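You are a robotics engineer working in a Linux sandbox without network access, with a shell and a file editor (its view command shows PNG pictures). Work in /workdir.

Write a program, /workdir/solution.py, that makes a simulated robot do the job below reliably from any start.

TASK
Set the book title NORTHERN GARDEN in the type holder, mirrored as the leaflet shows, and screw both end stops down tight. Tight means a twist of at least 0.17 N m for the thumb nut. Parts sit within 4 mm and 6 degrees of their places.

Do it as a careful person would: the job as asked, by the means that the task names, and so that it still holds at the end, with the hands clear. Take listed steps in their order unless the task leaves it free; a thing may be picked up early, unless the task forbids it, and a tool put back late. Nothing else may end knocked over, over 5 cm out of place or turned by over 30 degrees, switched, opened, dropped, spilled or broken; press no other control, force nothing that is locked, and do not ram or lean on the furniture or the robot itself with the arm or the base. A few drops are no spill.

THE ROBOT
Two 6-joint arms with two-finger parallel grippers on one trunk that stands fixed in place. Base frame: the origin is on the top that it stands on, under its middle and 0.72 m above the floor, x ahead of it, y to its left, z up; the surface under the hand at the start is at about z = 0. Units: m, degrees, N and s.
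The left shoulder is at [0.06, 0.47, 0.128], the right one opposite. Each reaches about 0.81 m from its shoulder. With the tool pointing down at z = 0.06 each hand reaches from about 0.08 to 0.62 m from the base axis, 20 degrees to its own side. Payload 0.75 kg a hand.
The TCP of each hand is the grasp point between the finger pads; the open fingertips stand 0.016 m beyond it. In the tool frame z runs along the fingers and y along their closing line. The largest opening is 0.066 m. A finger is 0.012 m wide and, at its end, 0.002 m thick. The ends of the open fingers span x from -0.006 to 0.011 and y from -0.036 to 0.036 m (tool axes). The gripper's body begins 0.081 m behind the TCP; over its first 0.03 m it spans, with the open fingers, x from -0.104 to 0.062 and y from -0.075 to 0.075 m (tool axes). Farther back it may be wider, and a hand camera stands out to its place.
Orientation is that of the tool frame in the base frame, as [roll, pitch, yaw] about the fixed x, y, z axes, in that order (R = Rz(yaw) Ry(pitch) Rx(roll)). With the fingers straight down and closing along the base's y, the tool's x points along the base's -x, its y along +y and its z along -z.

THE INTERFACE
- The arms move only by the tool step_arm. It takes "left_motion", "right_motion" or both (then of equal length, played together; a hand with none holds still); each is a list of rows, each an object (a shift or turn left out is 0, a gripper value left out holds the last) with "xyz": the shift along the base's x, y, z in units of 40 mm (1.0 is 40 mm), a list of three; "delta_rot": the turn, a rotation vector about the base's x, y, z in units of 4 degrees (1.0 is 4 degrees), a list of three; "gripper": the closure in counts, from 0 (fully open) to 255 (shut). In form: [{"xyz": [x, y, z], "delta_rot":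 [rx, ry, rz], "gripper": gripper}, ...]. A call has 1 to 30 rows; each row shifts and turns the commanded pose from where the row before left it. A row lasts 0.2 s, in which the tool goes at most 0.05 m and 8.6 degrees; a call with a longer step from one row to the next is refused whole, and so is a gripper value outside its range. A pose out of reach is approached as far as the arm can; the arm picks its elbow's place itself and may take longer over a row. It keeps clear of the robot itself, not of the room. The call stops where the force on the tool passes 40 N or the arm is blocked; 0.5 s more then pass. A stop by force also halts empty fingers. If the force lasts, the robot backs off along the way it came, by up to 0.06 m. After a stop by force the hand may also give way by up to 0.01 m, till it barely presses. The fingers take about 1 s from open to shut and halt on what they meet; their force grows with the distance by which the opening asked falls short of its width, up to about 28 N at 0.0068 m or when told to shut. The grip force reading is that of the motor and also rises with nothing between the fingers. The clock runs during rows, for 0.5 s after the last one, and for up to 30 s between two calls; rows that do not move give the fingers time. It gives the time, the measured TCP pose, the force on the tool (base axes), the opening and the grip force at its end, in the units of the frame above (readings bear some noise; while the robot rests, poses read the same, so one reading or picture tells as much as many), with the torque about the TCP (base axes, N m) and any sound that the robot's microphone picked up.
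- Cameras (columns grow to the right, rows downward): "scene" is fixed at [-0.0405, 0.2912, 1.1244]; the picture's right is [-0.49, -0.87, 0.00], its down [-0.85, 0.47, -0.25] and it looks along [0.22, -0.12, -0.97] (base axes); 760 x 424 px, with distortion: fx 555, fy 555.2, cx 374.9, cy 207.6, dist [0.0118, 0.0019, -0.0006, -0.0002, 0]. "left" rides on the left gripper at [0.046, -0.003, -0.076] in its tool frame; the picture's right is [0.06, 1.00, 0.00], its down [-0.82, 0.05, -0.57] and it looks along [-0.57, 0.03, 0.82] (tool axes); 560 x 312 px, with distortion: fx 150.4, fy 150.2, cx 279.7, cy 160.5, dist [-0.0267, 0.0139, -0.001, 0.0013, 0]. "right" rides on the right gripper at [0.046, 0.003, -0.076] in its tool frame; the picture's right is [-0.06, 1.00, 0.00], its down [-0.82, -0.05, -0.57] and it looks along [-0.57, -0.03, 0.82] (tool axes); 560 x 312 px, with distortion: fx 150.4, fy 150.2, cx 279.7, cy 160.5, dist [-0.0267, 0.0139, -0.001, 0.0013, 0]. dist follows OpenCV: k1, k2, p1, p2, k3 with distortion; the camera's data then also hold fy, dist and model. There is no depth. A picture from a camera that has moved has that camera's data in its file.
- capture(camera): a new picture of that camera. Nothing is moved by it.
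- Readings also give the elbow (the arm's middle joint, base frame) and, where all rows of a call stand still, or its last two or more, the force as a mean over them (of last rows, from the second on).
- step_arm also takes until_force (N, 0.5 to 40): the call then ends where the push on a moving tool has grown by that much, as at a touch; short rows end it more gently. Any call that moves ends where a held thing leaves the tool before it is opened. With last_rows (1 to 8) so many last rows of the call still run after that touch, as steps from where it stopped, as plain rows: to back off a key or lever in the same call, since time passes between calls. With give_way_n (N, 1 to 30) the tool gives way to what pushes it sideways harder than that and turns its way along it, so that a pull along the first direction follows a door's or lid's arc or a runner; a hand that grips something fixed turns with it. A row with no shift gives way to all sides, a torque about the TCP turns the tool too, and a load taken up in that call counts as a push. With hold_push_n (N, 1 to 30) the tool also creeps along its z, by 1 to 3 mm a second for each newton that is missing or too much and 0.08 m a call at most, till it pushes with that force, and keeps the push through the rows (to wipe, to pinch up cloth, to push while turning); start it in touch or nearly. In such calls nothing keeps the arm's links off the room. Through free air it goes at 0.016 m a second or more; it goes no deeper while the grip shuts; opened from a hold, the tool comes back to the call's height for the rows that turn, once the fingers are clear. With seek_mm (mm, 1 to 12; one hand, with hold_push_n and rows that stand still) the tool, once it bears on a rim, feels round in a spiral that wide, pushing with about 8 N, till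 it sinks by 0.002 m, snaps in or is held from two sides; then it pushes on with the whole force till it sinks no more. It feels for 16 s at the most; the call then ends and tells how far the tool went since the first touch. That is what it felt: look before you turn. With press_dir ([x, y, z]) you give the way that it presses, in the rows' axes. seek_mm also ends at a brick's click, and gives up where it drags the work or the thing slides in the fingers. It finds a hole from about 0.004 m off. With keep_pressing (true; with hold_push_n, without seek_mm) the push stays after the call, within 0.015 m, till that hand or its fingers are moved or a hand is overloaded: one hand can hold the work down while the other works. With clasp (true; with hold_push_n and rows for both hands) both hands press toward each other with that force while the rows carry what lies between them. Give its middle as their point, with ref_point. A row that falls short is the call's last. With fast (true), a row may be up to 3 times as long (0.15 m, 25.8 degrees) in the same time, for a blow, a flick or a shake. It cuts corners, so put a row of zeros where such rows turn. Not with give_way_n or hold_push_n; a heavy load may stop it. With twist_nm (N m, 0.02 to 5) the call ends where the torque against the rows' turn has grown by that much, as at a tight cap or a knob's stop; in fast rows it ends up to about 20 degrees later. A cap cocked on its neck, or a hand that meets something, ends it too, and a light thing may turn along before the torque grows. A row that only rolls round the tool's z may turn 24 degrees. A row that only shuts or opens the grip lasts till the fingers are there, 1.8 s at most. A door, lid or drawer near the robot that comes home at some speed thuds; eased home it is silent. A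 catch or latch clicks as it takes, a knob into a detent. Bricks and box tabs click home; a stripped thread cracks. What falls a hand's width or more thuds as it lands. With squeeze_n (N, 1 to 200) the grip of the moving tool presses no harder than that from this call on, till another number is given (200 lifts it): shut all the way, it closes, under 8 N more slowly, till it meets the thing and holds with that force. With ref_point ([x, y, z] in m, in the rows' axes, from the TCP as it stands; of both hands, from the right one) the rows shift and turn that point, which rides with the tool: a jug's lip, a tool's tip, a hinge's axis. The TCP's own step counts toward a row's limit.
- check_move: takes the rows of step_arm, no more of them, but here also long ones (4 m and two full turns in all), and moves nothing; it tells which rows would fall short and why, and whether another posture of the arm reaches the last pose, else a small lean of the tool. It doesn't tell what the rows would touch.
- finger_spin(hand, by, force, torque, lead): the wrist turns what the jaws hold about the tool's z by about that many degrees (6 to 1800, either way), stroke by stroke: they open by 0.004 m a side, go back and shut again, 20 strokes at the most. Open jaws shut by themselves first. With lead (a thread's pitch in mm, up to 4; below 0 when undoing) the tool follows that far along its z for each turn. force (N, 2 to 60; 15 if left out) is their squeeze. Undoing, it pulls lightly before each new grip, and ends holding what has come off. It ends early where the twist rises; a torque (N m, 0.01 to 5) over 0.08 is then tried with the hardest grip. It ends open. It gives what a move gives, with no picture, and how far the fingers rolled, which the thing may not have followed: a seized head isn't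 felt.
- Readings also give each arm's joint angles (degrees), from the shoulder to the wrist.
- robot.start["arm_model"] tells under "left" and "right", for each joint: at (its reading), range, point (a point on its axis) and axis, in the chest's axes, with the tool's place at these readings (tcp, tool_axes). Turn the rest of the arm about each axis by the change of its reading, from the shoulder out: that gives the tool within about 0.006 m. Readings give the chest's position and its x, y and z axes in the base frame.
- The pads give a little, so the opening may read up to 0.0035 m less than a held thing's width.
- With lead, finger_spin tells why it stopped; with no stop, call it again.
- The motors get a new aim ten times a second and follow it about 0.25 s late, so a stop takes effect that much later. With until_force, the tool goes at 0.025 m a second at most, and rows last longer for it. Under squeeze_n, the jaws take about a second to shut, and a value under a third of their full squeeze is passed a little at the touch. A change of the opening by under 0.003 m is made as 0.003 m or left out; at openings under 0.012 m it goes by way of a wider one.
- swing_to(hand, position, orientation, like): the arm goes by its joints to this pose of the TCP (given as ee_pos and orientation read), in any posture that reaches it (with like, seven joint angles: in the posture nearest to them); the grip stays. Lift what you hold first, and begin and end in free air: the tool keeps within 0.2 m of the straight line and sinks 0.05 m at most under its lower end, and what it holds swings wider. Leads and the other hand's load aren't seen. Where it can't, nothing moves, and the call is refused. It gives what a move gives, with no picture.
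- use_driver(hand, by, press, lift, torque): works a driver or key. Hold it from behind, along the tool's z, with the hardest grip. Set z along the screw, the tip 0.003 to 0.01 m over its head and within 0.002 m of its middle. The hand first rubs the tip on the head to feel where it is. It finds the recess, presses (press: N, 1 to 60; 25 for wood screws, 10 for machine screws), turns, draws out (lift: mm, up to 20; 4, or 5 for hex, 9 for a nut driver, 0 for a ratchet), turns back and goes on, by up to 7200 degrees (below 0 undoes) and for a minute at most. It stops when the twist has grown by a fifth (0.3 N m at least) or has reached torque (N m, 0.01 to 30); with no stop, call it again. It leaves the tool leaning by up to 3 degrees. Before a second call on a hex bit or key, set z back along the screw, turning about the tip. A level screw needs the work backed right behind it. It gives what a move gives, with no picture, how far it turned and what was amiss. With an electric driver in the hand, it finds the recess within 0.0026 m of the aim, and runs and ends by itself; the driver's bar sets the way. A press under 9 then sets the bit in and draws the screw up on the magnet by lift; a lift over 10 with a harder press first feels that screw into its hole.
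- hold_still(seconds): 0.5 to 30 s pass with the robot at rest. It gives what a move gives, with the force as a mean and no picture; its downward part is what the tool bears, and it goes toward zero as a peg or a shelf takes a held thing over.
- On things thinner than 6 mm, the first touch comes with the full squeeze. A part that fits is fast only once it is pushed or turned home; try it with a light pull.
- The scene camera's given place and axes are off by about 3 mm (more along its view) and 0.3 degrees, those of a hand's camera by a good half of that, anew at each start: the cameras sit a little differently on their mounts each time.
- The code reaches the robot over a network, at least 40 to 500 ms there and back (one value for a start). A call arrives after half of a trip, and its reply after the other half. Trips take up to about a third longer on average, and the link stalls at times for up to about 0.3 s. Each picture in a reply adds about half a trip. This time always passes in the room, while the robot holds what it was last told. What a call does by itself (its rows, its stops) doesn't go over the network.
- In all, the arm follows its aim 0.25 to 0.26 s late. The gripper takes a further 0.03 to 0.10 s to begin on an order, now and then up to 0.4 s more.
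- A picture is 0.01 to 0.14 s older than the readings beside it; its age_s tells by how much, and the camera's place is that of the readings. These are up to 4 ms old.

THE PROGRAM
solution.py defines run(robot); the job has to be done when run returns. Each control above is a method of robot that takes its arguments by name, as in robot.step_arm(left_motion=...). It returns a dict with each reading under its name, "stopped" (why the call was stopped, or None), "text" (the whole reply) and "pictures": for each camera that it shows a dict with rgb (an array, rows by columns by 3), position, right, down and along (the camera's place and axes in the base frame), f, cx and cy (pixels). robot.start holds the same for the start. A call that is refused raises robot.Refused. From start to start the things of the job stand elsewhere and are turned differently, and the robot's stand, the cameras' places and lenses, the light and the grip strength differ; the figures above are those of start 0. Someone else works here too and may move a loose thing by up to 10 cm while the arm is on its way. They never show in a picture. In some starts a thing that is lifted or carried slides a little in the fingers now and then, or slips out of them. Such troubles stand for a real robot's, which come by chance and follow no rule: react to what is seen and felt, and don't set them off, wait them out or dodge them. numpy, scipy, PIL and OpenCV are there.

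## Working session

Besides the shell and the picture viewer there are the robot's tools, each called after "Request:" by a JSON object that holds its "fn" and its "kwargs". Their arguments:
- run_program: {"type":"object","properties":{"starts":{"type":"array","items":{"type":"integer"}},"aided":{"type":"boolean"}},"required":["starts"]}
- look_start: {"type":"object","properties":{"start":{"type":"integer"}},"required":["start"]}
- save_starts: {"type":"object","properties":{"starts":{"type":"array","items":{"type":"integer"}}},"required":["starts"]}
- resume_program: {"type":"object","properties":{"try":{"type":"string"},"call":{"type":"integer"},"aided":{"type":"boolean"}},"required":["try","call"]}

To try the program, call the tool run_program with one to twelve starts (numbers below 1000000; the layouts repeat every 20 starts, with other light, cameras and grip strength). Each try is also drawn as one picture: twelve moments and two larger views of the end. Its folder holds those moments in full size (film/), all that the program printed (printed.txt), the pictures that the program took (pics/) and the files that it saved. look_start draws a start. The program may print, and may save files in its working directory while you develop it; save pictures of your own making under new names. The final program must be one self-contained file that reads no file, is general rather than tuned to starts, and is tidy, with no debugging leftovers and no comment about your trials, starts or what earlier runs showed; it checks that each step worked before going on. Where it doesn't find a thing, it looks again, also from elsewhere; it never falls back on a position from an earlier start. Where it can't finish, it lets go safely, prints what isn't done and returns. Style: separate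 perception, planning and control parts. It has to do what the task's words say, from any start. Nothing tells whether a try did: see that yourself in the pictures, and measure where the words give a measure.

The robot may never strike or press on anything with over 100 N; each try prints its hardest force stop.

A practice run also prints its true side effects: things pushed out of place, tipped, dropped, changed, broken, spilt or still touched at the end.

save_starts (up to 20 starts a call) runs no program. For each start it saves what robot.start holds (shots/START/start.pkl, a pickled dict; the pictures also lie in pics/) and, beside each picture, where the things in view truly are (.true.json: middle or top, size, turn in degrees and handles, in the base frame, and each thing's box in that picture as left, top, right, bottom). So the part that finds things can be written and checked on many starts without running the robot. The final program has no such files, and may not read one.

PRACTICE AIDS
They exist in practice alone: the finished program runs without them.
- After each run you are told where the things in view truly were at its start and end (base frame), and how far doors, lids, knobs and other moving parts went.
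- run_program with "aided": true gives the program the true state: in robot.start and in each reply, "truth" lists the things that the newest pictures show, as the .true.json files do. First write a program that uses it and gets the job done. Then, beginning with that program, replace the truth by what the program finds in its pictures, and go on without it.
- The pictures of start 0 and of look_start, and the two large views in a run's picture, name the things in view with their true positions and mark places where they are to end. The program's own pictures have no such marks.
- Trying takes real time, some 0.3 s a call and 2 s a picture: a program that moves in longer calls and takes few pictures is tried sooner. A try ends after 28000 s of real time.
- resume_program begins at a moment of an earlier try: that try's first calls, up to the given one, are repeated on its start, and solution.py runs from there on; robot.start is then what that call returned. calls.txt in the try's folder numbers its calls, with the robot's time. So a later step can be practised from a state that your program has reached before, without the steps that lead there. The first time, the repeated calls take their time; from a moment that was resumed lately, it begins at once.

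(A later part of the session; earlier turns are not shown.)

Request:
{"fn": "run_program", "kwargs": {"starts": [50,51,52,53,54,55,56,57,58,59,60,61]}}

```text
start 50: the program ran to its end; ended at 1467 s after 656 calls; force stops 0; side effects: none; picture: runs/029_start50/film.png
truly, at the start (base frame, m): type holder middle [0.22, 0.015, 0.024], turned -90.0 degrees; brass letter middle [0.175, 0.2, 0.02], turned -90.0 degrees; brass letter middle [0.175, -0.22, 0.02], turned -90.0 degrees; brass letter middle [0.175, 0.35, 0.02], turned -90.0 degrees; brass letter middle [0.175, -0.17, 0.02], turned -90.0 degrees; brass letter middle [0.175, -0.32, 0.02], turned -90.0 degrees; brass letter middle [0.305, 0.25, 0.02], turned -90.0 degrees; brass letter middle [0.24, 0.3, 0.02], turned -90.0 degrees; brass letter middle [0.24, 0.35, 0.02], turned -90.0 degrees; blank spacer middle [0.24, 0.2, 0.018], turned -90.0 degrees; brass letter middle [0.175, -0.27, 0.02], turned -90.0 degrees; brass letter middle [0.305, 0.2, 0.02], turned -90.0 degrees; brass letter middle [0.305, -0.22, 0.02], turned -90.0 degrees; brass letter middle [0.24, -0.17, 0.02], turned -90.0 degrees; brass letter middle [0.24, -0.27, 0.02], turned -90.0 degrees; brass letter middle [0.24, -0.32, 0.02], turned -90.0 degrees
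truly, at the end (base frame, m): type holder middle [0.218, 0.013, 0.024], turned -91.0 degrees; brass letter middle [0.198, 0.057, 0.043], turned -91.0 degrees; brass letter middle [0.238, -0.028, 0.043], turned -90.0 degrees; brass letter middle [0.238, -0.011, 0.043], turned -90.0 degrees; brass letter middle [0.238, 0.006, 0.043], turned -90.0 degrees; brass letter middle [0.238, 0.022, 0.043], turned -90.0 degrees; brass letter middle [0.198, 0.041, 0.043], turned -91.0 degrees; brass letter middle [0.239, 0.054, 0.043], turned -90.0 degrees; brass letter middle [0.239, 0.072, 0.043], turned -91.0 degrees; blank spacer middle [0.197, -0.046, 0.041], turned -91.0 degrees; brass letter middle [0.197, -0.029, 0.043], turned -91.0 degrees; brass letter middle [0.197, -0.01, 0.043], turned -91.0 degrees; brass letter middle [0.197, 0.007, 0.043], turned -91.0 degrees; brass letter middle [0.197, 0.024, 0.043], turned -91.0 degrees; brass letter middle [0.238, 0.038, 0.043], turned -90.0 degrees; brass letter middle [0.238, -0.047, 0.043], turned -90.0 degrees
The title is set and both stops are tight.

start 51: the program ran to its end; ended at 1280 s after 690 calls; force stops 0; side effects: none; picture: runs/029_start51/film.png
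truly, at the start (base frame, m): type holder middle [0.22, 0.015, 0.024], turned -90.0 degrees; brass letter middle [0.175, 0.2, 0.02], turned -90.0 degrees; brass letter middle [0.175, -0.22, 0.02], turned -90.0 degrees; brass letter middle [0.175, 0.35, 0.02], turned -90.0 degrees; brass letter middle [0.175, -0.17, 0.02], turned -90.0 degrees; brass letter middle [0.175, -0.32, 0.02], turned -90.0 degrees; brass letter middle [0.305, 0.25, 0.02], turned -90.0 degrees; brass letter middle [0.24, 0.3, 0.02], turned -90.0 degrees; brass letter middle [0.24, 0.35, 0.02], turned -90.0 degrees; blank spacer middle [0.24, 0.2, 0.018], turned -90.0 degrees; brass letter middle [0.175, -0.27, 0.02], turned -90.0 degrees; brass letter middle [0.305, 0.2, 0.02], turned -90.0 degrees; brass letter middle [0.305, -0.22, 0.02], turned -90.0 degrees; brass letter middle [0.24, -0.17, 0.02], turned -90.0 degrees; brass letter middle [0.24, -0.27, 0.02], turned -90.0 degrees; brass letter middle [0.24, -0.32, 0.02], turned -90.0 degrees
truly, at the end (base frame, m): type holder middle [0.219, 0.014, 0.024], turned -90.0 degrees; brass letter middle [0.199, 0.058, 0.043], turned -90.0 degrees; brass letter middle [0.239, -0.028, 0.043], turned -90.0 degrees; brass letter middle [0.24, -0.01, 0.043], turned -90.0 degrees; brass letter middle [0.24, 0.006, 0.043], turned -90.0 degrees; brass letter middle [0.24, 0.023, 0.043], turned -90.0 degrees; brass letter middle [0.199, 0.041, 0.043], turned -90.0 degrees; brass letter middle [0.24, 0.056, 0.043], turned -91.0 degrees; brass letter middle [0.24, 0.073, 0.043], turned -91.0 degrees; blank spacer middle [0.198, -0.046, 0.041], turned -90.0 degrees; brass letter middle [0.199, -0.028, 0.043], turned -90.0 degrees; brass letter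 middle [0.199, -0.01, 0.043], turned -90.0 degrees; brass letter middle [0.199, 0.008, 0.043], turned -90.0 degrees; brass letter middle [0.199, 0.025, 0.043], turned -90.0 degrees; brass letter middle [0.24, 0.039, 0.043], turned -90.0 degrees; brass letter middle [0.239, -0.046, 0.043], turned -90.0 degrees
TROUBLE sort 5 of the far row a part is not where it was; The title is set and both stops are tight.

start 52: the program ran to its end; ended at 1543 s after 705 calls; force stops 0; side effects: none; picture: runs/029_start52/film.png
truly, at the start (base frame, m): type holder middle [0.22, 0.015, 0.024], turned -90.0 degrees; brass letter middle [0.175, 0.2, 0.02], turned -90.0 degrees; brass letter middle [0.175, -0.22, 0.02], turned -90.0 degrees; brass letter middle [0.175, 0.35, 0.02], turned -90.0 degrees; brass letter middle [0.175, -0.17, 0.02], turned -90.0 degrees; brass letter middle [0.175, -0.32, 0.02], turned -90.0 degrees; brass letter middle [0.305, 0.25, 0.02], turned -90.0 degrees; brass letter middle [0.24, 0.3, 0.02], turned -90.0 degrees; brass letter middle [0.24, 0.35, 0.02], turned -90.0 degrees; blank spacer middle [0.24, 0.2, 0.018], turned -90.0 degrees; brass letter middle [0.175, -0.27, 0.02], turned -90.0 degrees; brass letter middle [0.305, 0.2, 0.02], turned -90.0 degrees; brass letter middle [0.305, -0.22, 0.02], turned -90.0 degrees; brass letter middle [0.24, -0.17, 0.02], turned -90.0 degrees; brass letter middle [0.24, -0.27, 0.02], turned -90.0 degrees; brass letter middle [0.24, -0.32, 0.02], turned -90.0 degrees
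truly, at the end (base frame, m): type holder middle [0.221, 0.016, 0.024], turned -90.0 degrees; brass letter middle [0.2, 0.06, 0.043], turned -90.0 degrees; brass letter middle [0.242, -0.025, 0.043], turned -90.0 degrees; brass letter middle [0.242, -0.008, 0.043], turned -90.0 degrees; brass letter middle [0.242, 0.009, 0.043], turned -90.0 degrees; brass letter middle [0.242, 0.025, 0.043], turned -90.0 degrees; brass letter middle [0.2, 0.043, 0.043], turned -90.0 degrees; brass letter middle [0.242, 0.06, 0.043], turned -89.0 degrees; brass letter middle [0.241, 0.077, 0.043], turned -89.0 degrees; blank spacer middle [0.201, -0.044, 0.041], turned -90.0 degrees; brass letter middle [0.201, -0.026, 0.043], turned -90.0 degrees; brass letter middle [0.201, -0.008, 0.043], turned -90.0 degrees; brass letter middle [0.201, 0.01, 0.043], turned -90.0 degrees; brass letter middle [0.201, 0.027, 0.043], turned -90.0 degrees; brass letter middle [0.241, 0.041, 0.043], turned -90.0 degrees; brass letter middle [0.242, -0.044, 0.043], turned -90.0 degrees
TROUBLE sort 2 of the far row a part is not where it was; TROUBLE sort 2 of the far row the part is out of reach; TROUBLE sort 2 of the far row the part is out of reach; TROUBLE sort 2 of the far row another part is in the fingers' way; The title is set and both stops are tight.

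start 53: the program ran to its end; ended at 1161 s after 597 calls; force stops 0; side effects: none; picture: runs/029_start53/film.png
truly, at the start (base frame, m): type holder middle [0.22, 0.015, 0.024], turned -90.0 degrees; brass letter middle [0.175, 0.2, 0.02], turned -90.0 degrees; brass letter middle [0.175, -0.22, 0.02], turned -90.0 degrees; brass letter middle [0.175, 0.35, 0.02], turned -90.0 degrees; brass letter middle [0.175, -0.17, 0.02], turned -90.0 degrees; brass letter middle [0.175, -0.32, 0.02], turned -90.0 degrees; brass letter middle [0.305, 0.25, 0.02], turned -90.0 degrees; brass letter middle [0.24, 0.3, 0.02], turned -90.0 degrees; brass letter middle [0.24, 0.35, 0.02], turned -90.0 degrees; blank spacer middle [0.24, 0.2, 0.018], turned -90.0 degrees; brass letter middle [0.175, -0.27, 0.02], turned -90.0 degrees; brass letter middle [0.305, 0.2, 0.02], turned -90.0 degrees; brass letter middle [0.305, -0.22, 0.02], turned -90.0 degrees; brass letter middle [0.24, -0.17, 0.02], turned -90.0 degrees; brass letter middle [0.24, -0.27, 0.02], turned -90.0 degrees; brass letter middle [0.24, -0.32, 0.02], turned -90.0 degrees
truly, at the end (base frame, m): type holder middle [0.222, 0.019, 0.024], turned -89.0 degrees; brass letter middle [0.201, 0.062, 0.043], turned -89.0 degrees; brass letter middle [0.243, -0.022, 0.043], turned -89.0 degrees; brass letter middle [0.242, -0.005, 0.043], turned -89.0 degrees; brass letter middle [0.242, 0.012, 0.043], turned -89.0 degrees; brass letter middle [0.242, 0.028, 0.043], turned -89.0 degrees; brass letter middle [0.201, 0.046, 0.043], turned -89.0 degrees; brass letter middle [0.241, 0.061, 0.043], turned -89.0 degrees; brass letter middle [0.241, 0.079, 0.043], turned -89.0 degrees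; blank spacer middle [0.202, -0.041, 0.041], turned -89.0 degrees; brass letter middle [0.202, -0.024, 0.043], turned -89.0 degrees; brass letter middle [0.201, -0.005, 0.043], turned -89.0 degrees; brass letter middle [0.202, 0.012, 0.043], turned -89.0 degrees; brass letter middle [0.201, 0.029, 0.043], turned -89.0 degrees; brass letter middle [0.242, 0.044, 0.043], turned -89.0 degrees; brass letter middle [0.243, -0.041, 0.043], turned -89.0 degrees
TROUBLE sort 3 of the far row a part is not where it was; The title is set and both stops are tight.

start 54: the program ran to its end; ended at 1476 s after 705 calls; force stops 0; side effects: none; picture: runs/029_start54/film.png
truly, at the start (base frame, m): type holder middle [0.22, 0.015, 0.024], turned -90.0 degrees; brass letter middle [0.175, 0.2, 0.02], turned -90.0 degrees; brass letter middle [0.175, -0.22, 0.02], turned -90.0 degrees; brass letter middle [0.175, -0.17, 0.02], turned -90.0 degrees; brass letter middle [0.175, -0.32, 0.02], turned -90.0 degrees; brass letter middle [0.305, 0.25, 0.02], turned -90.0 degrees; brass letter middle [0.24, 0.3, 0.02], turned -90.0 degrees; brass letter middle [0.24, 0.35, 0.02], turned -90.0 degrees; blank spacer middle [0.24, 0.2, 0.018], turned -90.0 degrees; brass letter middle [0.175, -0.27, 0.02], turned -90.0 degrees; brass letter middle [0.305, 0.2, 0.02], turned -90.0 degrees; brass letter middle [0.305, -0.22, 0.02], turned -90.0 degrees; brass letter middle [0.24, -0.17, 0.02], turned -90.0 degrees; brass letter middle [0.24, -0.27, 0.02], turned -90.0 degrees; brass letter middle [0.24, -0.32, 0.02], turned -90.0 degrees; end stop middle [0.328, 0.094, 0.024], turned -90.0 degrees
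truly, at the end (base frame, m): type holder middle [0.214, 0.014, 0.024], turned -92.0 degrees; brass letter middle [0.195, 0.058, 0.043], turned -92.0 degrees; brass letter middle [0.234, -0.029, 0.043], turned -92.0 degrees; brass letter middle [0.234, -0.011, 0.043], turned -92.0 degrees; brass letter middle [0.235, 0.006, 0.043], turned -92.0 degrees; brass letter middle [0.235, 0.022, 0.043], turned -92.0 degrees; brass letter middle [0.195, 0.042, 0.043], turned -92.0 degrees; brass letter middle [0.236, 0.054, 0.043], turned -92.0 degrees; brass letter middle [0.236, 0.073, 0.043], turned -92.0 degrees; blank spacer middle [0.192, -0.045, 0.041], turned -92.0 degrees; brass letter middle [0.193, -0.028, 0.043], turned -92.0 degrees; brass letter middle [0.193, -0.01, 0.043], turned -92.0 degrees; brass letter middle [0.194, 0.008, 0.043], turned -92.0 degrees; brass letter middle [0.194, 0.025, 0.043], turned -92.0 degrees; brass letter middle [0.235, 0.038, 0.043], turned -92.0 degrees; brass letter middle [0.233, -0.047, 0.043], turned -92.0 degrees
TROUBLE sort 6 of the near row a part is not where it was; The title is set and both stops are tight.

start 55: the program ran to its end; ended at 1319 s after 636 calls; force stops 0; side effects: none; picture: runs/029_start55/film.png
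truly, at the start (base frame, m): type holder middle [0.22, 0.015, 0.024], turned -90.0 degrees; brass letter middle [0.175, 0.2, 0.02], turned -90.0 degrees; brass letter middle [0.175, -0.22, 0.02], turned -90.0 degrees; brass letter middle [0.175, 0.35, 0.02], turned -90.0 degrees; brass letter middle [0.175, -0.17, 0.02], turned -90.0 degrees; brass letter middle [0.175, -0.32, 0.02], turned -90.0 degrees; brass letter middle [0.305, 0.25, 0.02], turned -90.0 degrees; brass letter middle [0.24, 0.3, 0.02], turned -90.0 degrees; brass letter middle [0.24, 0.35, 0.02], turned -90.0 degrees; blank spacer middle [0.24, 0.2, 0.018], turned -90.0 degrees; brass letter middle [0.175, -0.27, 0.02], turned -90.0 degrees; brass letter middle [0.305, 0.2, 0.02], turned -90.0 degrees; brass letter middle [0.305, -0.22, 0.02], turned -90.0 degrees; brass letter middle [0.24, -0.17, 0.02], turned -90.0 degrees; brass letter middle [0.24, -0.27, 0.02], turned -90.0 degrees; brass letter middle [0.24, -0.32, 0.02], turned -90.0 degrees
truly, at the end (base frame, m): type holder middle [0.221, 0.017, 0.024], turned -90.0 degrees; brass letter middle [0.2, 0.06, 0.043], turned -90.0 degrees; brass letter middle [0.242, -0.025, 0.043], turned -90.0 degrees; brass letter middle [0.242, -0.007, 0.043], turned -90.0 degrees; brass letter middle [0.242, 0.009, 0.043], turned -90.0 degrees; brass letter middle [0.241, 0.026, 0.043], turned -90.0 degrees; brass letter middle [0.201, 0.044, 0.043], turned -90.0 degrees; brass letter middle [0.241, 0.058, 0.043], turned -90.0 degrees; brass letter middle [0.241, 0.076, 0.043], turned -90.0 degrees; blank spacer middle [0.201, -0.044, 0.041], turned -91.0 degrees; brass letter middle [0.201, -0.026, 0.043], turned -90.0 degrees; brass letter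 middle [0.201, -0.007, 0.043], turned -90.0 degrees; brass letter middle [0.201, 0.01, 0.043], turned -90.0 degrees; brass letter middle [0.201, 0.028, 0.043], turned -90.0 degrees; brass letter middle [0.242, 0.042, 0.043], turned -90.0 degrees; brass letter middle [0.242, -0.043, 0.043], turned -90.0 degrees
TROUBLE sort 2 of the far row the arm was stopped on its way; TROUBLE sort 7 of the near row the arm was stopped on its way; The title is set and both stops are tight.

start 56: the program ran to its end; ended at 1584 s after 726 calls; force stops 0; side effects: none; picture: runs/029_start56/film.png
truly, at the start (base frame, m): type holder middle [0.22, 0.015, 0.024], turned -90.0 degrees; brass letter middle [0.175, 0.2, 0.02], turned -90.0 degrees; brass letter middle [0.175, -0.22, 0.02], turned -90.0 degrees; brass letter middle [0.175, 0.35, 0.02], turned -90.0 degrees; brass letter middle [0.175, -0.17, 0.02], turned -90.0 degrees; brass letter middle [0.175, -0.32, 0.02], turned -90.0 degrees; brass letter middle [0.305, 0.25, 0.02], turned -90.0 degrees; brass letter middle [0.24, 0.3, 0.02], turned -90.0 degrees; brass letter middle [0.24, 0.35, 0.02], turned -90.0 degrees; blank spacer middle [0.24, 0.2, 0.018], turned -90.0 degrees; brass letter middle [0.175, -0.27, 0.02], turned -90.0 degrees; brass letter middle [0.305, 0.2, 0.02], turned -90.0 degrees; brass letter middle [0.305, -0.22, 0.02], turned -90.0 degrees; brass letter middle [0.24, -0.17, 0.02], turned -90.0 degrees; brass letter middle [0.24, -0.27, 0.02], turned -90.0 degrees; brass letter middle [0.24, -0.32, 0.02], turned -90.0 degrees
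truly, at the end (base frame, m): type holder middle [0.221, 0.018, 0.024], turned -89.0 degrees; brass letter middle [0.2, 0.062, 0.043], turned -89.0 degrees; brass letter middle [0.243, -0.023, 0.043], turned 91.0 degrees; brass letter middle [0.242, -0.005, 0.043], turned -89.0 degrees; brass letter middle [0.242, 0.011, 0.043], turned -89.0 degrees; brass letter middle [0.242, 0.027, 0.043], turned -89.0 degrees; brass letter middle [0.201, 0.045, 0.043], turned -89.0 degrees; brass letter middle [0.242, 0.06, 0.043], turned -89.0 degrees; brass letter middle [0.241, 0.077, 0.043], turned -90.0 degrees; blank spacer middle [0.201, -0.043, 0.041], turned -90.0 degrees; brass letter middle [0.202, -0.024, 0.043], turned -89.0 degrees; brass letter middle [0.201, -0.006, 0.043], turned -89.0 degrees; brass letter middle [0.201, 0.012, 0.043], turned -89.0 degrees; brass letter middle [0.201, 0.029, 0.043], turned -89.0 degrees; brass letter middle [0.241, 0.044, 0.043], turned -89.0 degrees; brass letter middle [0.243, -0.042, 0.043], turned -89.0 degrees
TROUBLE sort 1 of the far row a part is not where it was; TROUBLE sort 2 of the far row the arm was stopped on its way; The title is set and both stops are tight.

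start 57: the program ran to its end; ended at 1341 s after 576 calls; force stops 0; side effects: none; picture: runs/029_start57/film.png
truly, at the start (base frame, m): type holder middle [0.22, 0.015, 0.024], turned -90.0 degrees; brass letter middle [0.175, 0.2, 0.02], turned -90.0 degrees; brass letter middle [0.175, -0.22, 0.02], turned -90.0 degrees; brass letter middle [0.175, 0.35, 0.02], turned -90.0 degrees; brass letter middle [0.175, -0.17, 0.02], turned -90.0 degrees; brass letter middle [0.175, -0.32, 0.02], turned -90.0 degrees; brass letter middle [0.305, 0.25, 0.02], turned -90.0 degrees; brass letter middle [0.24, 0.3, 0.02], turned -90.0 degrees; brass letter middle [0.24, 0.35, 0.02], turned -90.0 degrees; blank spacer middle [0.24, 0.2, 0.018], turned -90.0 degrees; brass letter middle [0.175, -0.27, 0.02], turned -90.0 degrees; brass letter middle [0.305, 0.2, 0.02], turned -90.0 degrees; brass letter middle [0.305, -0.22, 0.02], turned -90.0 degrees; brass letter middle [0.24, -0.17, 0.02], turned -90.0 degrees; brass letter middle [0.24, -0.27, 0.02], turned -90.0 degrees; brass letter middle [0.24, -0.32, 0.02], turned -90.0 degrees
truly, at the end (base frame, m): type holder middle [0.217, 0.013, 0.024], turned -91.0 degrees; brass letter middle [0.197, 0.057, 0.043], turned -91.0 degrees; brass letter middle [0.236, -0.029, 0.043], turned -91.0 degrees; brass letter middle [0.237, -0.011, 0.043], turned -91.0 degrees; brass letter middle [0.237, 0.005, 0.043], turned -91.0 degrees; brass letter middle [0.237, 0.021, 0.043], turned -91.0 degrees; brass letter middle [0.197, 0.04, 0.043], turned -91.0 degrees; brass letter middle [0.238, 0.054, 0.043], turned -91.0 degrees; brass letter middle [0.238, 0.072, 0.043], turned -91.0 degrees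; blank spacer middle [0.196, -0.047, 0.041], turned -91.0 degrees; brass letter middle [0.196, -0.029, 0.043], turned -91.0 degrees; brass letter middle [0.196, -0.011, 0.043], turned -91.0 degrees; brass letter middle [0.196, 0.007, 0.043], turned -91.0 degrees; brass letter middle [0.196, 0.024, 0.043], turned -91.0 degrees; brass letter middle [0.237, 0.038, 0.043], turned -91.0 degrees; brass letter middle [0.236, -0.048, 0.043], turned -91.0 degrees
The title is set and both stops are tight.

start 58: the program ran to its end; ended at 1709 s after 789 calls; force stops 0; side effects: none; picture: runs/029_start58/film.png
truly, at the start (base frame, m): type holder middle [0.22, 0.015, 0.024], turned -90.0 degrees; brass letter middle [0.175, 0.2, 0.02], turned -90.0 degrees; brass letter middle [0.175, -0.22, 0.02], turned -90.0 degrees; brass letter middle [0.175, 0.35, 0.02], turned -90.0 degrees; brass letter middle [0.175, -0.17, 0.02], turned -90.0 degrees; brass letter middle [0.175, -0.32, 0.02], turned -90.0 degrees; brass letter middle [0.305, 0.25, 0.02], turned -90.0 degrees; brass letter middle [0.24, 0.3, 0.02], turned -90.0 degrees; brass letter middle [0.24, 0.35, 0.02], turned -90.0 degrees; blank spacer middle [0.24, 0.2, 0.018], turned -90.0 degrees; brass letter middle [0.175, -0.27, 0.02], turned -90.0 degrees; brass letter middle [0.305, 0.2, 0.02], turned -90.0 degrees; brass letter middle [0.305, -0.22, 0.02], turned -90.0 degrees; brass letter middle [0.24, -0.17, 0.02], turned -90.0 degrees; brass letter middle [0.24, -0.27, 0.02], turned -90.0 degrees; brass letter middle [0.24, -0.32, 0.02], turned -90.0 degrees
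truly, at the end (base frame, m): type holder middle [0.22, 0.014, 0.024], turned -90.0 degrees; brass letter middle [0.199, 0.058, 0.043], turned -90.0 degrees; brass letter middle [0.24, -0.028, 0.043], turned -90.0 degrees; brass letter middle [0.24, -0.01, 0.043], turned -90.0 degrees; brass letter middle [0.24, 0.006, 0.043], turned -90.0 degrees; brass letter middle [0.24, 0.023, 0.043], turned -90.0 degrees; brass letter middle [0.199, 0.041, 0.043], turned -90.0 degrees; brass letter middle [0.24, 0.055, 0.043], turned -90.0 degrees; brass letter middle [0.24, 0.073, 0.043], turned -91.0 degrees; blank spacer middle [0.199, -0.046, 0.041], turned -90.0 degrees; brass letter middle [0.199, -0.028, 0.043], turned -90.0 degrees; brass letter middle [0.199, -0.01, 0.043], turned -90.0 degrees; brass letter middle [0.199, 0.008, 0.043], turned -90.0 degrees; brass letter middle [0.199, 0.025, 0.043], turned -90.0 degrees; brass letter middle [0.24, 0.039, 0.043], turned -90.0 degrees; brass letter middle [0.24, -0.046, 0.043], turned -90.0 degrees
TROUBLE sort 4 of the far row a part is not where it was; TROUBLE sort 6 of the far row the arm was stopped on its way; TROUBLE sort 6 of the far row the arm was stopped on its way; TROUBLE sort 6 of the far row the arm was stopped on its way; The title is set and both stops are tight.

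start 59: the program ran to its end; ended at 1150 s after 571 calls; force stops 0; side effects: none; picture: runs/029_start59/film.png
truly, at the start (base frame, m): type holder middle [0.22, 0.015, 0.024], turned -90.0 degrees; brass letter middle [0.175, 0.2, 0.02], turned -90.0 degrees; brass letter middle [0.175, -0.22, 0.02], turned -90.0 degrees; brass letter middle [0.175, 0.35, 0.02], turned -90.0 degrees; brass letter middle [0.175, -0.17, 0.02], turned -90.0 degrees; brass letter middle [0.175, -0.32, 0.02], turned -90.0 degrees; brass letter middle [0.305, 0.25, 0.02], turned -90.0 degrees; brass letter middle [0.24, 0.3, 0.02], turned -90.0 degrees; brass letter middle [0.24, 0.35, 0.02], turned -90.0 degrees; blank spacer middle [0.24, 0.2, 0.018], turned -90.0 degrees; brass letter middle [0.175, -0.27, 0.02], turned -90.0 degrees; brass letter middle [0.305, 0.2, 0.02], turned -90.0 degrees; brass letter middle [0.305, -0.22, 0.02], turned -90.0 degrees; brass letter middle [0.24, -0.17, 0.02], turned -90.0 degrees; brass letter middle [0.24, -0.27, 0.02], turned -90.0 degrees; brass letter middle [0.24, -0.32, 0.02], turned -90.0 degrees
truly, at the end (base frame, m): type holder middle [0.217, 0.01, 0.024], turned -91.0 degrees; brass letter middle [0.197, 0.054, 0.043], turned -91.0 degrees; brass letter middle [0.237, -0.032, 0.043], turned -91.0 degrees; brass letter middle [0.237, -0.014, 0.043], turned -91.0 degrees; brass letter middle [0.237, 0.002, 0.043], turned -91.0 degrees; brass letter middle [0.237, 0.019, 0.043], turned -91.0 degrees; brass letter middle [0.197, 0.038, 0.043], turned -91.0 degrees; brass letter middle [0.238, 0.051, 0.043], turned -91.0 degrees; brass letter middle [0.238, 0.068, 0.043], turned -91.0 degrees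; blank spacer middle [0.196, -0.049, 0.041], turned -91.0 degrees; brass letter middle [0.196, -0.032, 0.043], turned -91.0 degrees; brass letter middle [0.196, -0.014, 0.043], turned -91.0 degrees; brass letter middle [0.197, 0.004, 0.043], turned -91.0 degrees; brass letter middle [0.196, 0.021, 0.043], turned -91.0 degrees; brass letter middle [0.238, 0.035, 0.043], turned -91.0 degrees; brass letter middle [0.237, -0.05, 0.043], turned -91.0 degrees
The title is set and both stops are tight.

start 60: the program ran to its end; ended at 1365 s after 629 calls; force stops 0; side effects: none; picture: runs/029_start60/film.png
truly, at the start (base frame, m): type holder middle [0.22, 0.015, 0.024], turned -90.0 degrees; brass letter middle [0.175, 0.2, 0.02], turned -90.0 degrees; brass letter middle [0.175, -0.22, 0.02], turned -90.0 degrees; brass letter middle [0.175, 0.35, 0.02], turned -90.0 degrees; brass letter middle [0.175, -0.17, 0.02], turned -90.0 degrees; brass letter middle [0.175, -0.32, 0.02], turned -90.0 degrees; brass letter middle [0.305, 0.25, 0.02], turned -90.0 degrees; brass letter middle [0.24, 0.3, 0.02], turned -90.0 degrees; brass letter middle [0.24, 0.35, 0.02], turned -90.0 degrees; blank spacer middle [0.24, 0.2, 0.018], turned -90.0 degrees; brass letter middle [0.175, -0.27, 0.02], turned -90.0 degrees; brass letter middle [0.305, 0.2, 0.02], turned -90.0 degrees; brass letter middle [0.305, -0.22, 0.02], turned -90.0 degrees; brass letter middle [0.24, -0.17, 0.02], turned -90.0 degrees; brass letter middle [0.24, -0.27, 0.02], turned -90.0 degrees; brass letter middle [0.24, -0.32, 0.02], turned -90.0 degrees
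truly, at the end (base frame, m): type holder middle [0.221, 0.019, 0.024], turned -89.0 degrees; brass letter middle [0.2, 0.062, 0.043], turned -89.0 degrees; brass letter middle [0.242, -0.023, 0.043], turned -89.0 degrees; brass letter middle [0.242, -0.005, 0.043], turned -89.0 degrees; brass letter middle [0.242, 0.011, 0.043], turned -89.0 degrees; brass letter middle [0.242, 0.028, 0.043], turned -89.0 degrees; brass letter middle [0.2, 0.046, 0.043], turned -89.0 degrees; brass letter middle [0.241, 0.06, 0.043], turned -90.0 degrees; brass letter middle [0.241, 0.078, 0.043], turned -89.0 degrees; blank spacer middle [0.201, -0.041, 0.041], turned -89.0 degrees; brass letter middle [0.201, -0.024, 0.043], turned -89.0 degrees; brass letter middle [0.201, -0.006, 0.043], turned -89.0 degrees; brass letter middle [0.201, 0.012, 0.043], turned -89.0 degrees; brass letter middle [0.201, 0.029, 0.043], turned -89.0 degrees; brass letter middle [0.241, 0.044, 0.043], turned -89.0 degrees; brass letter middle [0.243, -0.041, 0.043], turned -89.0 degrees
The title is set and both stops are tight.

start 61: the program ran to its end; ended at 1755 s after 941 calls; force stops 0; side effects: none; picture: runs/029_start61/film.png
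truly, at the start (base frame, m): type holder middle [0.22, 0.015, 0.024], turned -90.0 degrees; brass letter middle [0.175, 0.2, 0.02], turned -90.0 degrees; brass letter middle [0.175, -0.22, 0.02], turned -90.0 degrees; brass letter middle [0.175, 0.35, 0.02], turned -90.0 degrees; brass letter middle [0.175, -0.17, 0.02], turned -90.0 degrees; brass letter middle [0.175, -0.32, 0.02], turned -90.0 degrees; brass letter middle [0.305, 0.25, 0.02], turned -90.0 degrees; brass letter middle [0.24, 0.3, 0.02], turned -90.0 degrees; brass letter middle [0.24, 0.35, 0.02], turned -90.0 degrees; blank spacer middle [0.24, 0.2, 0.018], turned -90.0 degrees; brass letter middle [0.175, -0.27, 0.02], turned -90.0 degrees; brass letter middle [0.305, 0.2, 0.02], turned -90.0 degrees; brass letter middle [0.305, -0.22, 0.02], turned -90.0 degrees; brass letter middle [0.24, -0.17, 0.02], turned -90.0 degrees; brass letter middle [0.24, -0.27, 0.02], turned -90.0 degrees; brass letter middle [0.24, -0.32, 0.02], turned -90.0 degrees
truly, at the end (base frame, m): type holder middle [0.22, 0.018, 0.024], turned -89.0 degrees; brass letter middle [0.199, 0.061, 0.043], turned -89.0 degrees; brass letter middle [0.241, -0.023, 0.043], turned -89.0 degrees; brass letter middle [0.24, -0.006, 0.043], turned -89.0 degrees; brass letter middle [0.241, 0.011, 0.043], turned -89.0 degrees; brass letter middle [0.24, 0.027, 0.043], turned -89.0 degrees; brass letter middle [0.199, 0.045, 0.043], turned -89.0 degrees; brass letter middle [0.24, 0.06, 0.043], turned -90.0 degrees; brass letter middle [0.239, 0.078, 0.043], turned -90.0 degrees; blank spacer middle [0.2, -0.042, 0.041], turned -90.0 degrees; brass letter middle [0.2, -0.025, 0.043], turned -89.0 degrees; brass letter middle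 [0.2, -0.006, 0.043], turned -89.0 degrees; brass letter middle [0.2, 0.011, 0.043], turned -89.0 degrees; brass letter middle [0.199, 0.028, 0.043], turned -89.0 degrees; brass letter middle [0.24, 0.043, 0.043], turned -89.0 degrees; brass letter middle [0.241, -0.042, 0.043], turned -89.0 degrees
TROUBLE sort 1 of the near row a part is not where it was; TROUBLE setting on the near nut a nut does not go onto its stud; TROUBLE setting on the near nut a nut does not go onto its stud; TROUBLE setting on the near nut a nut does not go onto its stud; The title is set and both stops are tight.
```

```bash
cd /workdir && ls && wc -l src/*.py && cat mk.py && ls tries 2>/dev/null | tail -30
```

```text
ba0.py
cal1.pkl
cal1.py
cal2.py
cal3.pkl
cal3.py
cal4.py
calib.py
calib2.py
calib3.py
cc.py
cc2.py
devlib.py
drops_020_start1.pkl
drops_020_start2.pkl
drops_020_start3.pkl
drops_020_start4.pkl
drops_020_start5.pkl
drops_020_start6.pkl
ds.pkl
dv.py
e1.py
e2.py
e3.py
ed.py
fing.py
ft.py
ft2.py
geo.py
gly0.py
glyboot.py
kin.py
m1.py
m2.py
m3.py
m4.py
m5.py
m6.py
m7.py
mk.py
mkds.py
mont.py
ns.py
o1.txt
o2.txt
ov.py
pics
qd.py
rc.py
rp.py
rt.py
runs
shots
solution.py
sp.py
src
src_017
src_019
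src_021
src_022
src_024
st.py
start0
sv.py
t1.py
tl.py
tp.py
tq.py
v
wrap.py
   149 src/a_geom.py
    34 src/b_glyphs.py
   227 src/c_shapes.py
   536 src/d_view.py
   339 src/e_world.py
   257 src/f_plan.py
   173 src/g_arm.py
   565 src/h_job.py
  2280 total
# mk.py [stop=N] [resume=RUN:CALL] [main=file]
import sys,pickle,base64
from dv import source
o=dict(a.split('=') for a in sys.argv[1:]); res=None
if 'resume' in o:
    run,n=o['resume'].split(':'); ck=dict(pickle.load(open(f'/workdir/runs/{run}/log.pkl','rb'))['ck']); res=(int(n),base64.b64encode(ck[int(n)]).decode())
s=source()+f"\n_STOP={o.get('stop')}\n_RESUME={res!r}\n"+open('/workdir/wrap.py').read()+(open(o['main']).read() if 'main' in o else '')
compile(s,'s','exec'); open('/workdir/solution.py','w').write(s)
```

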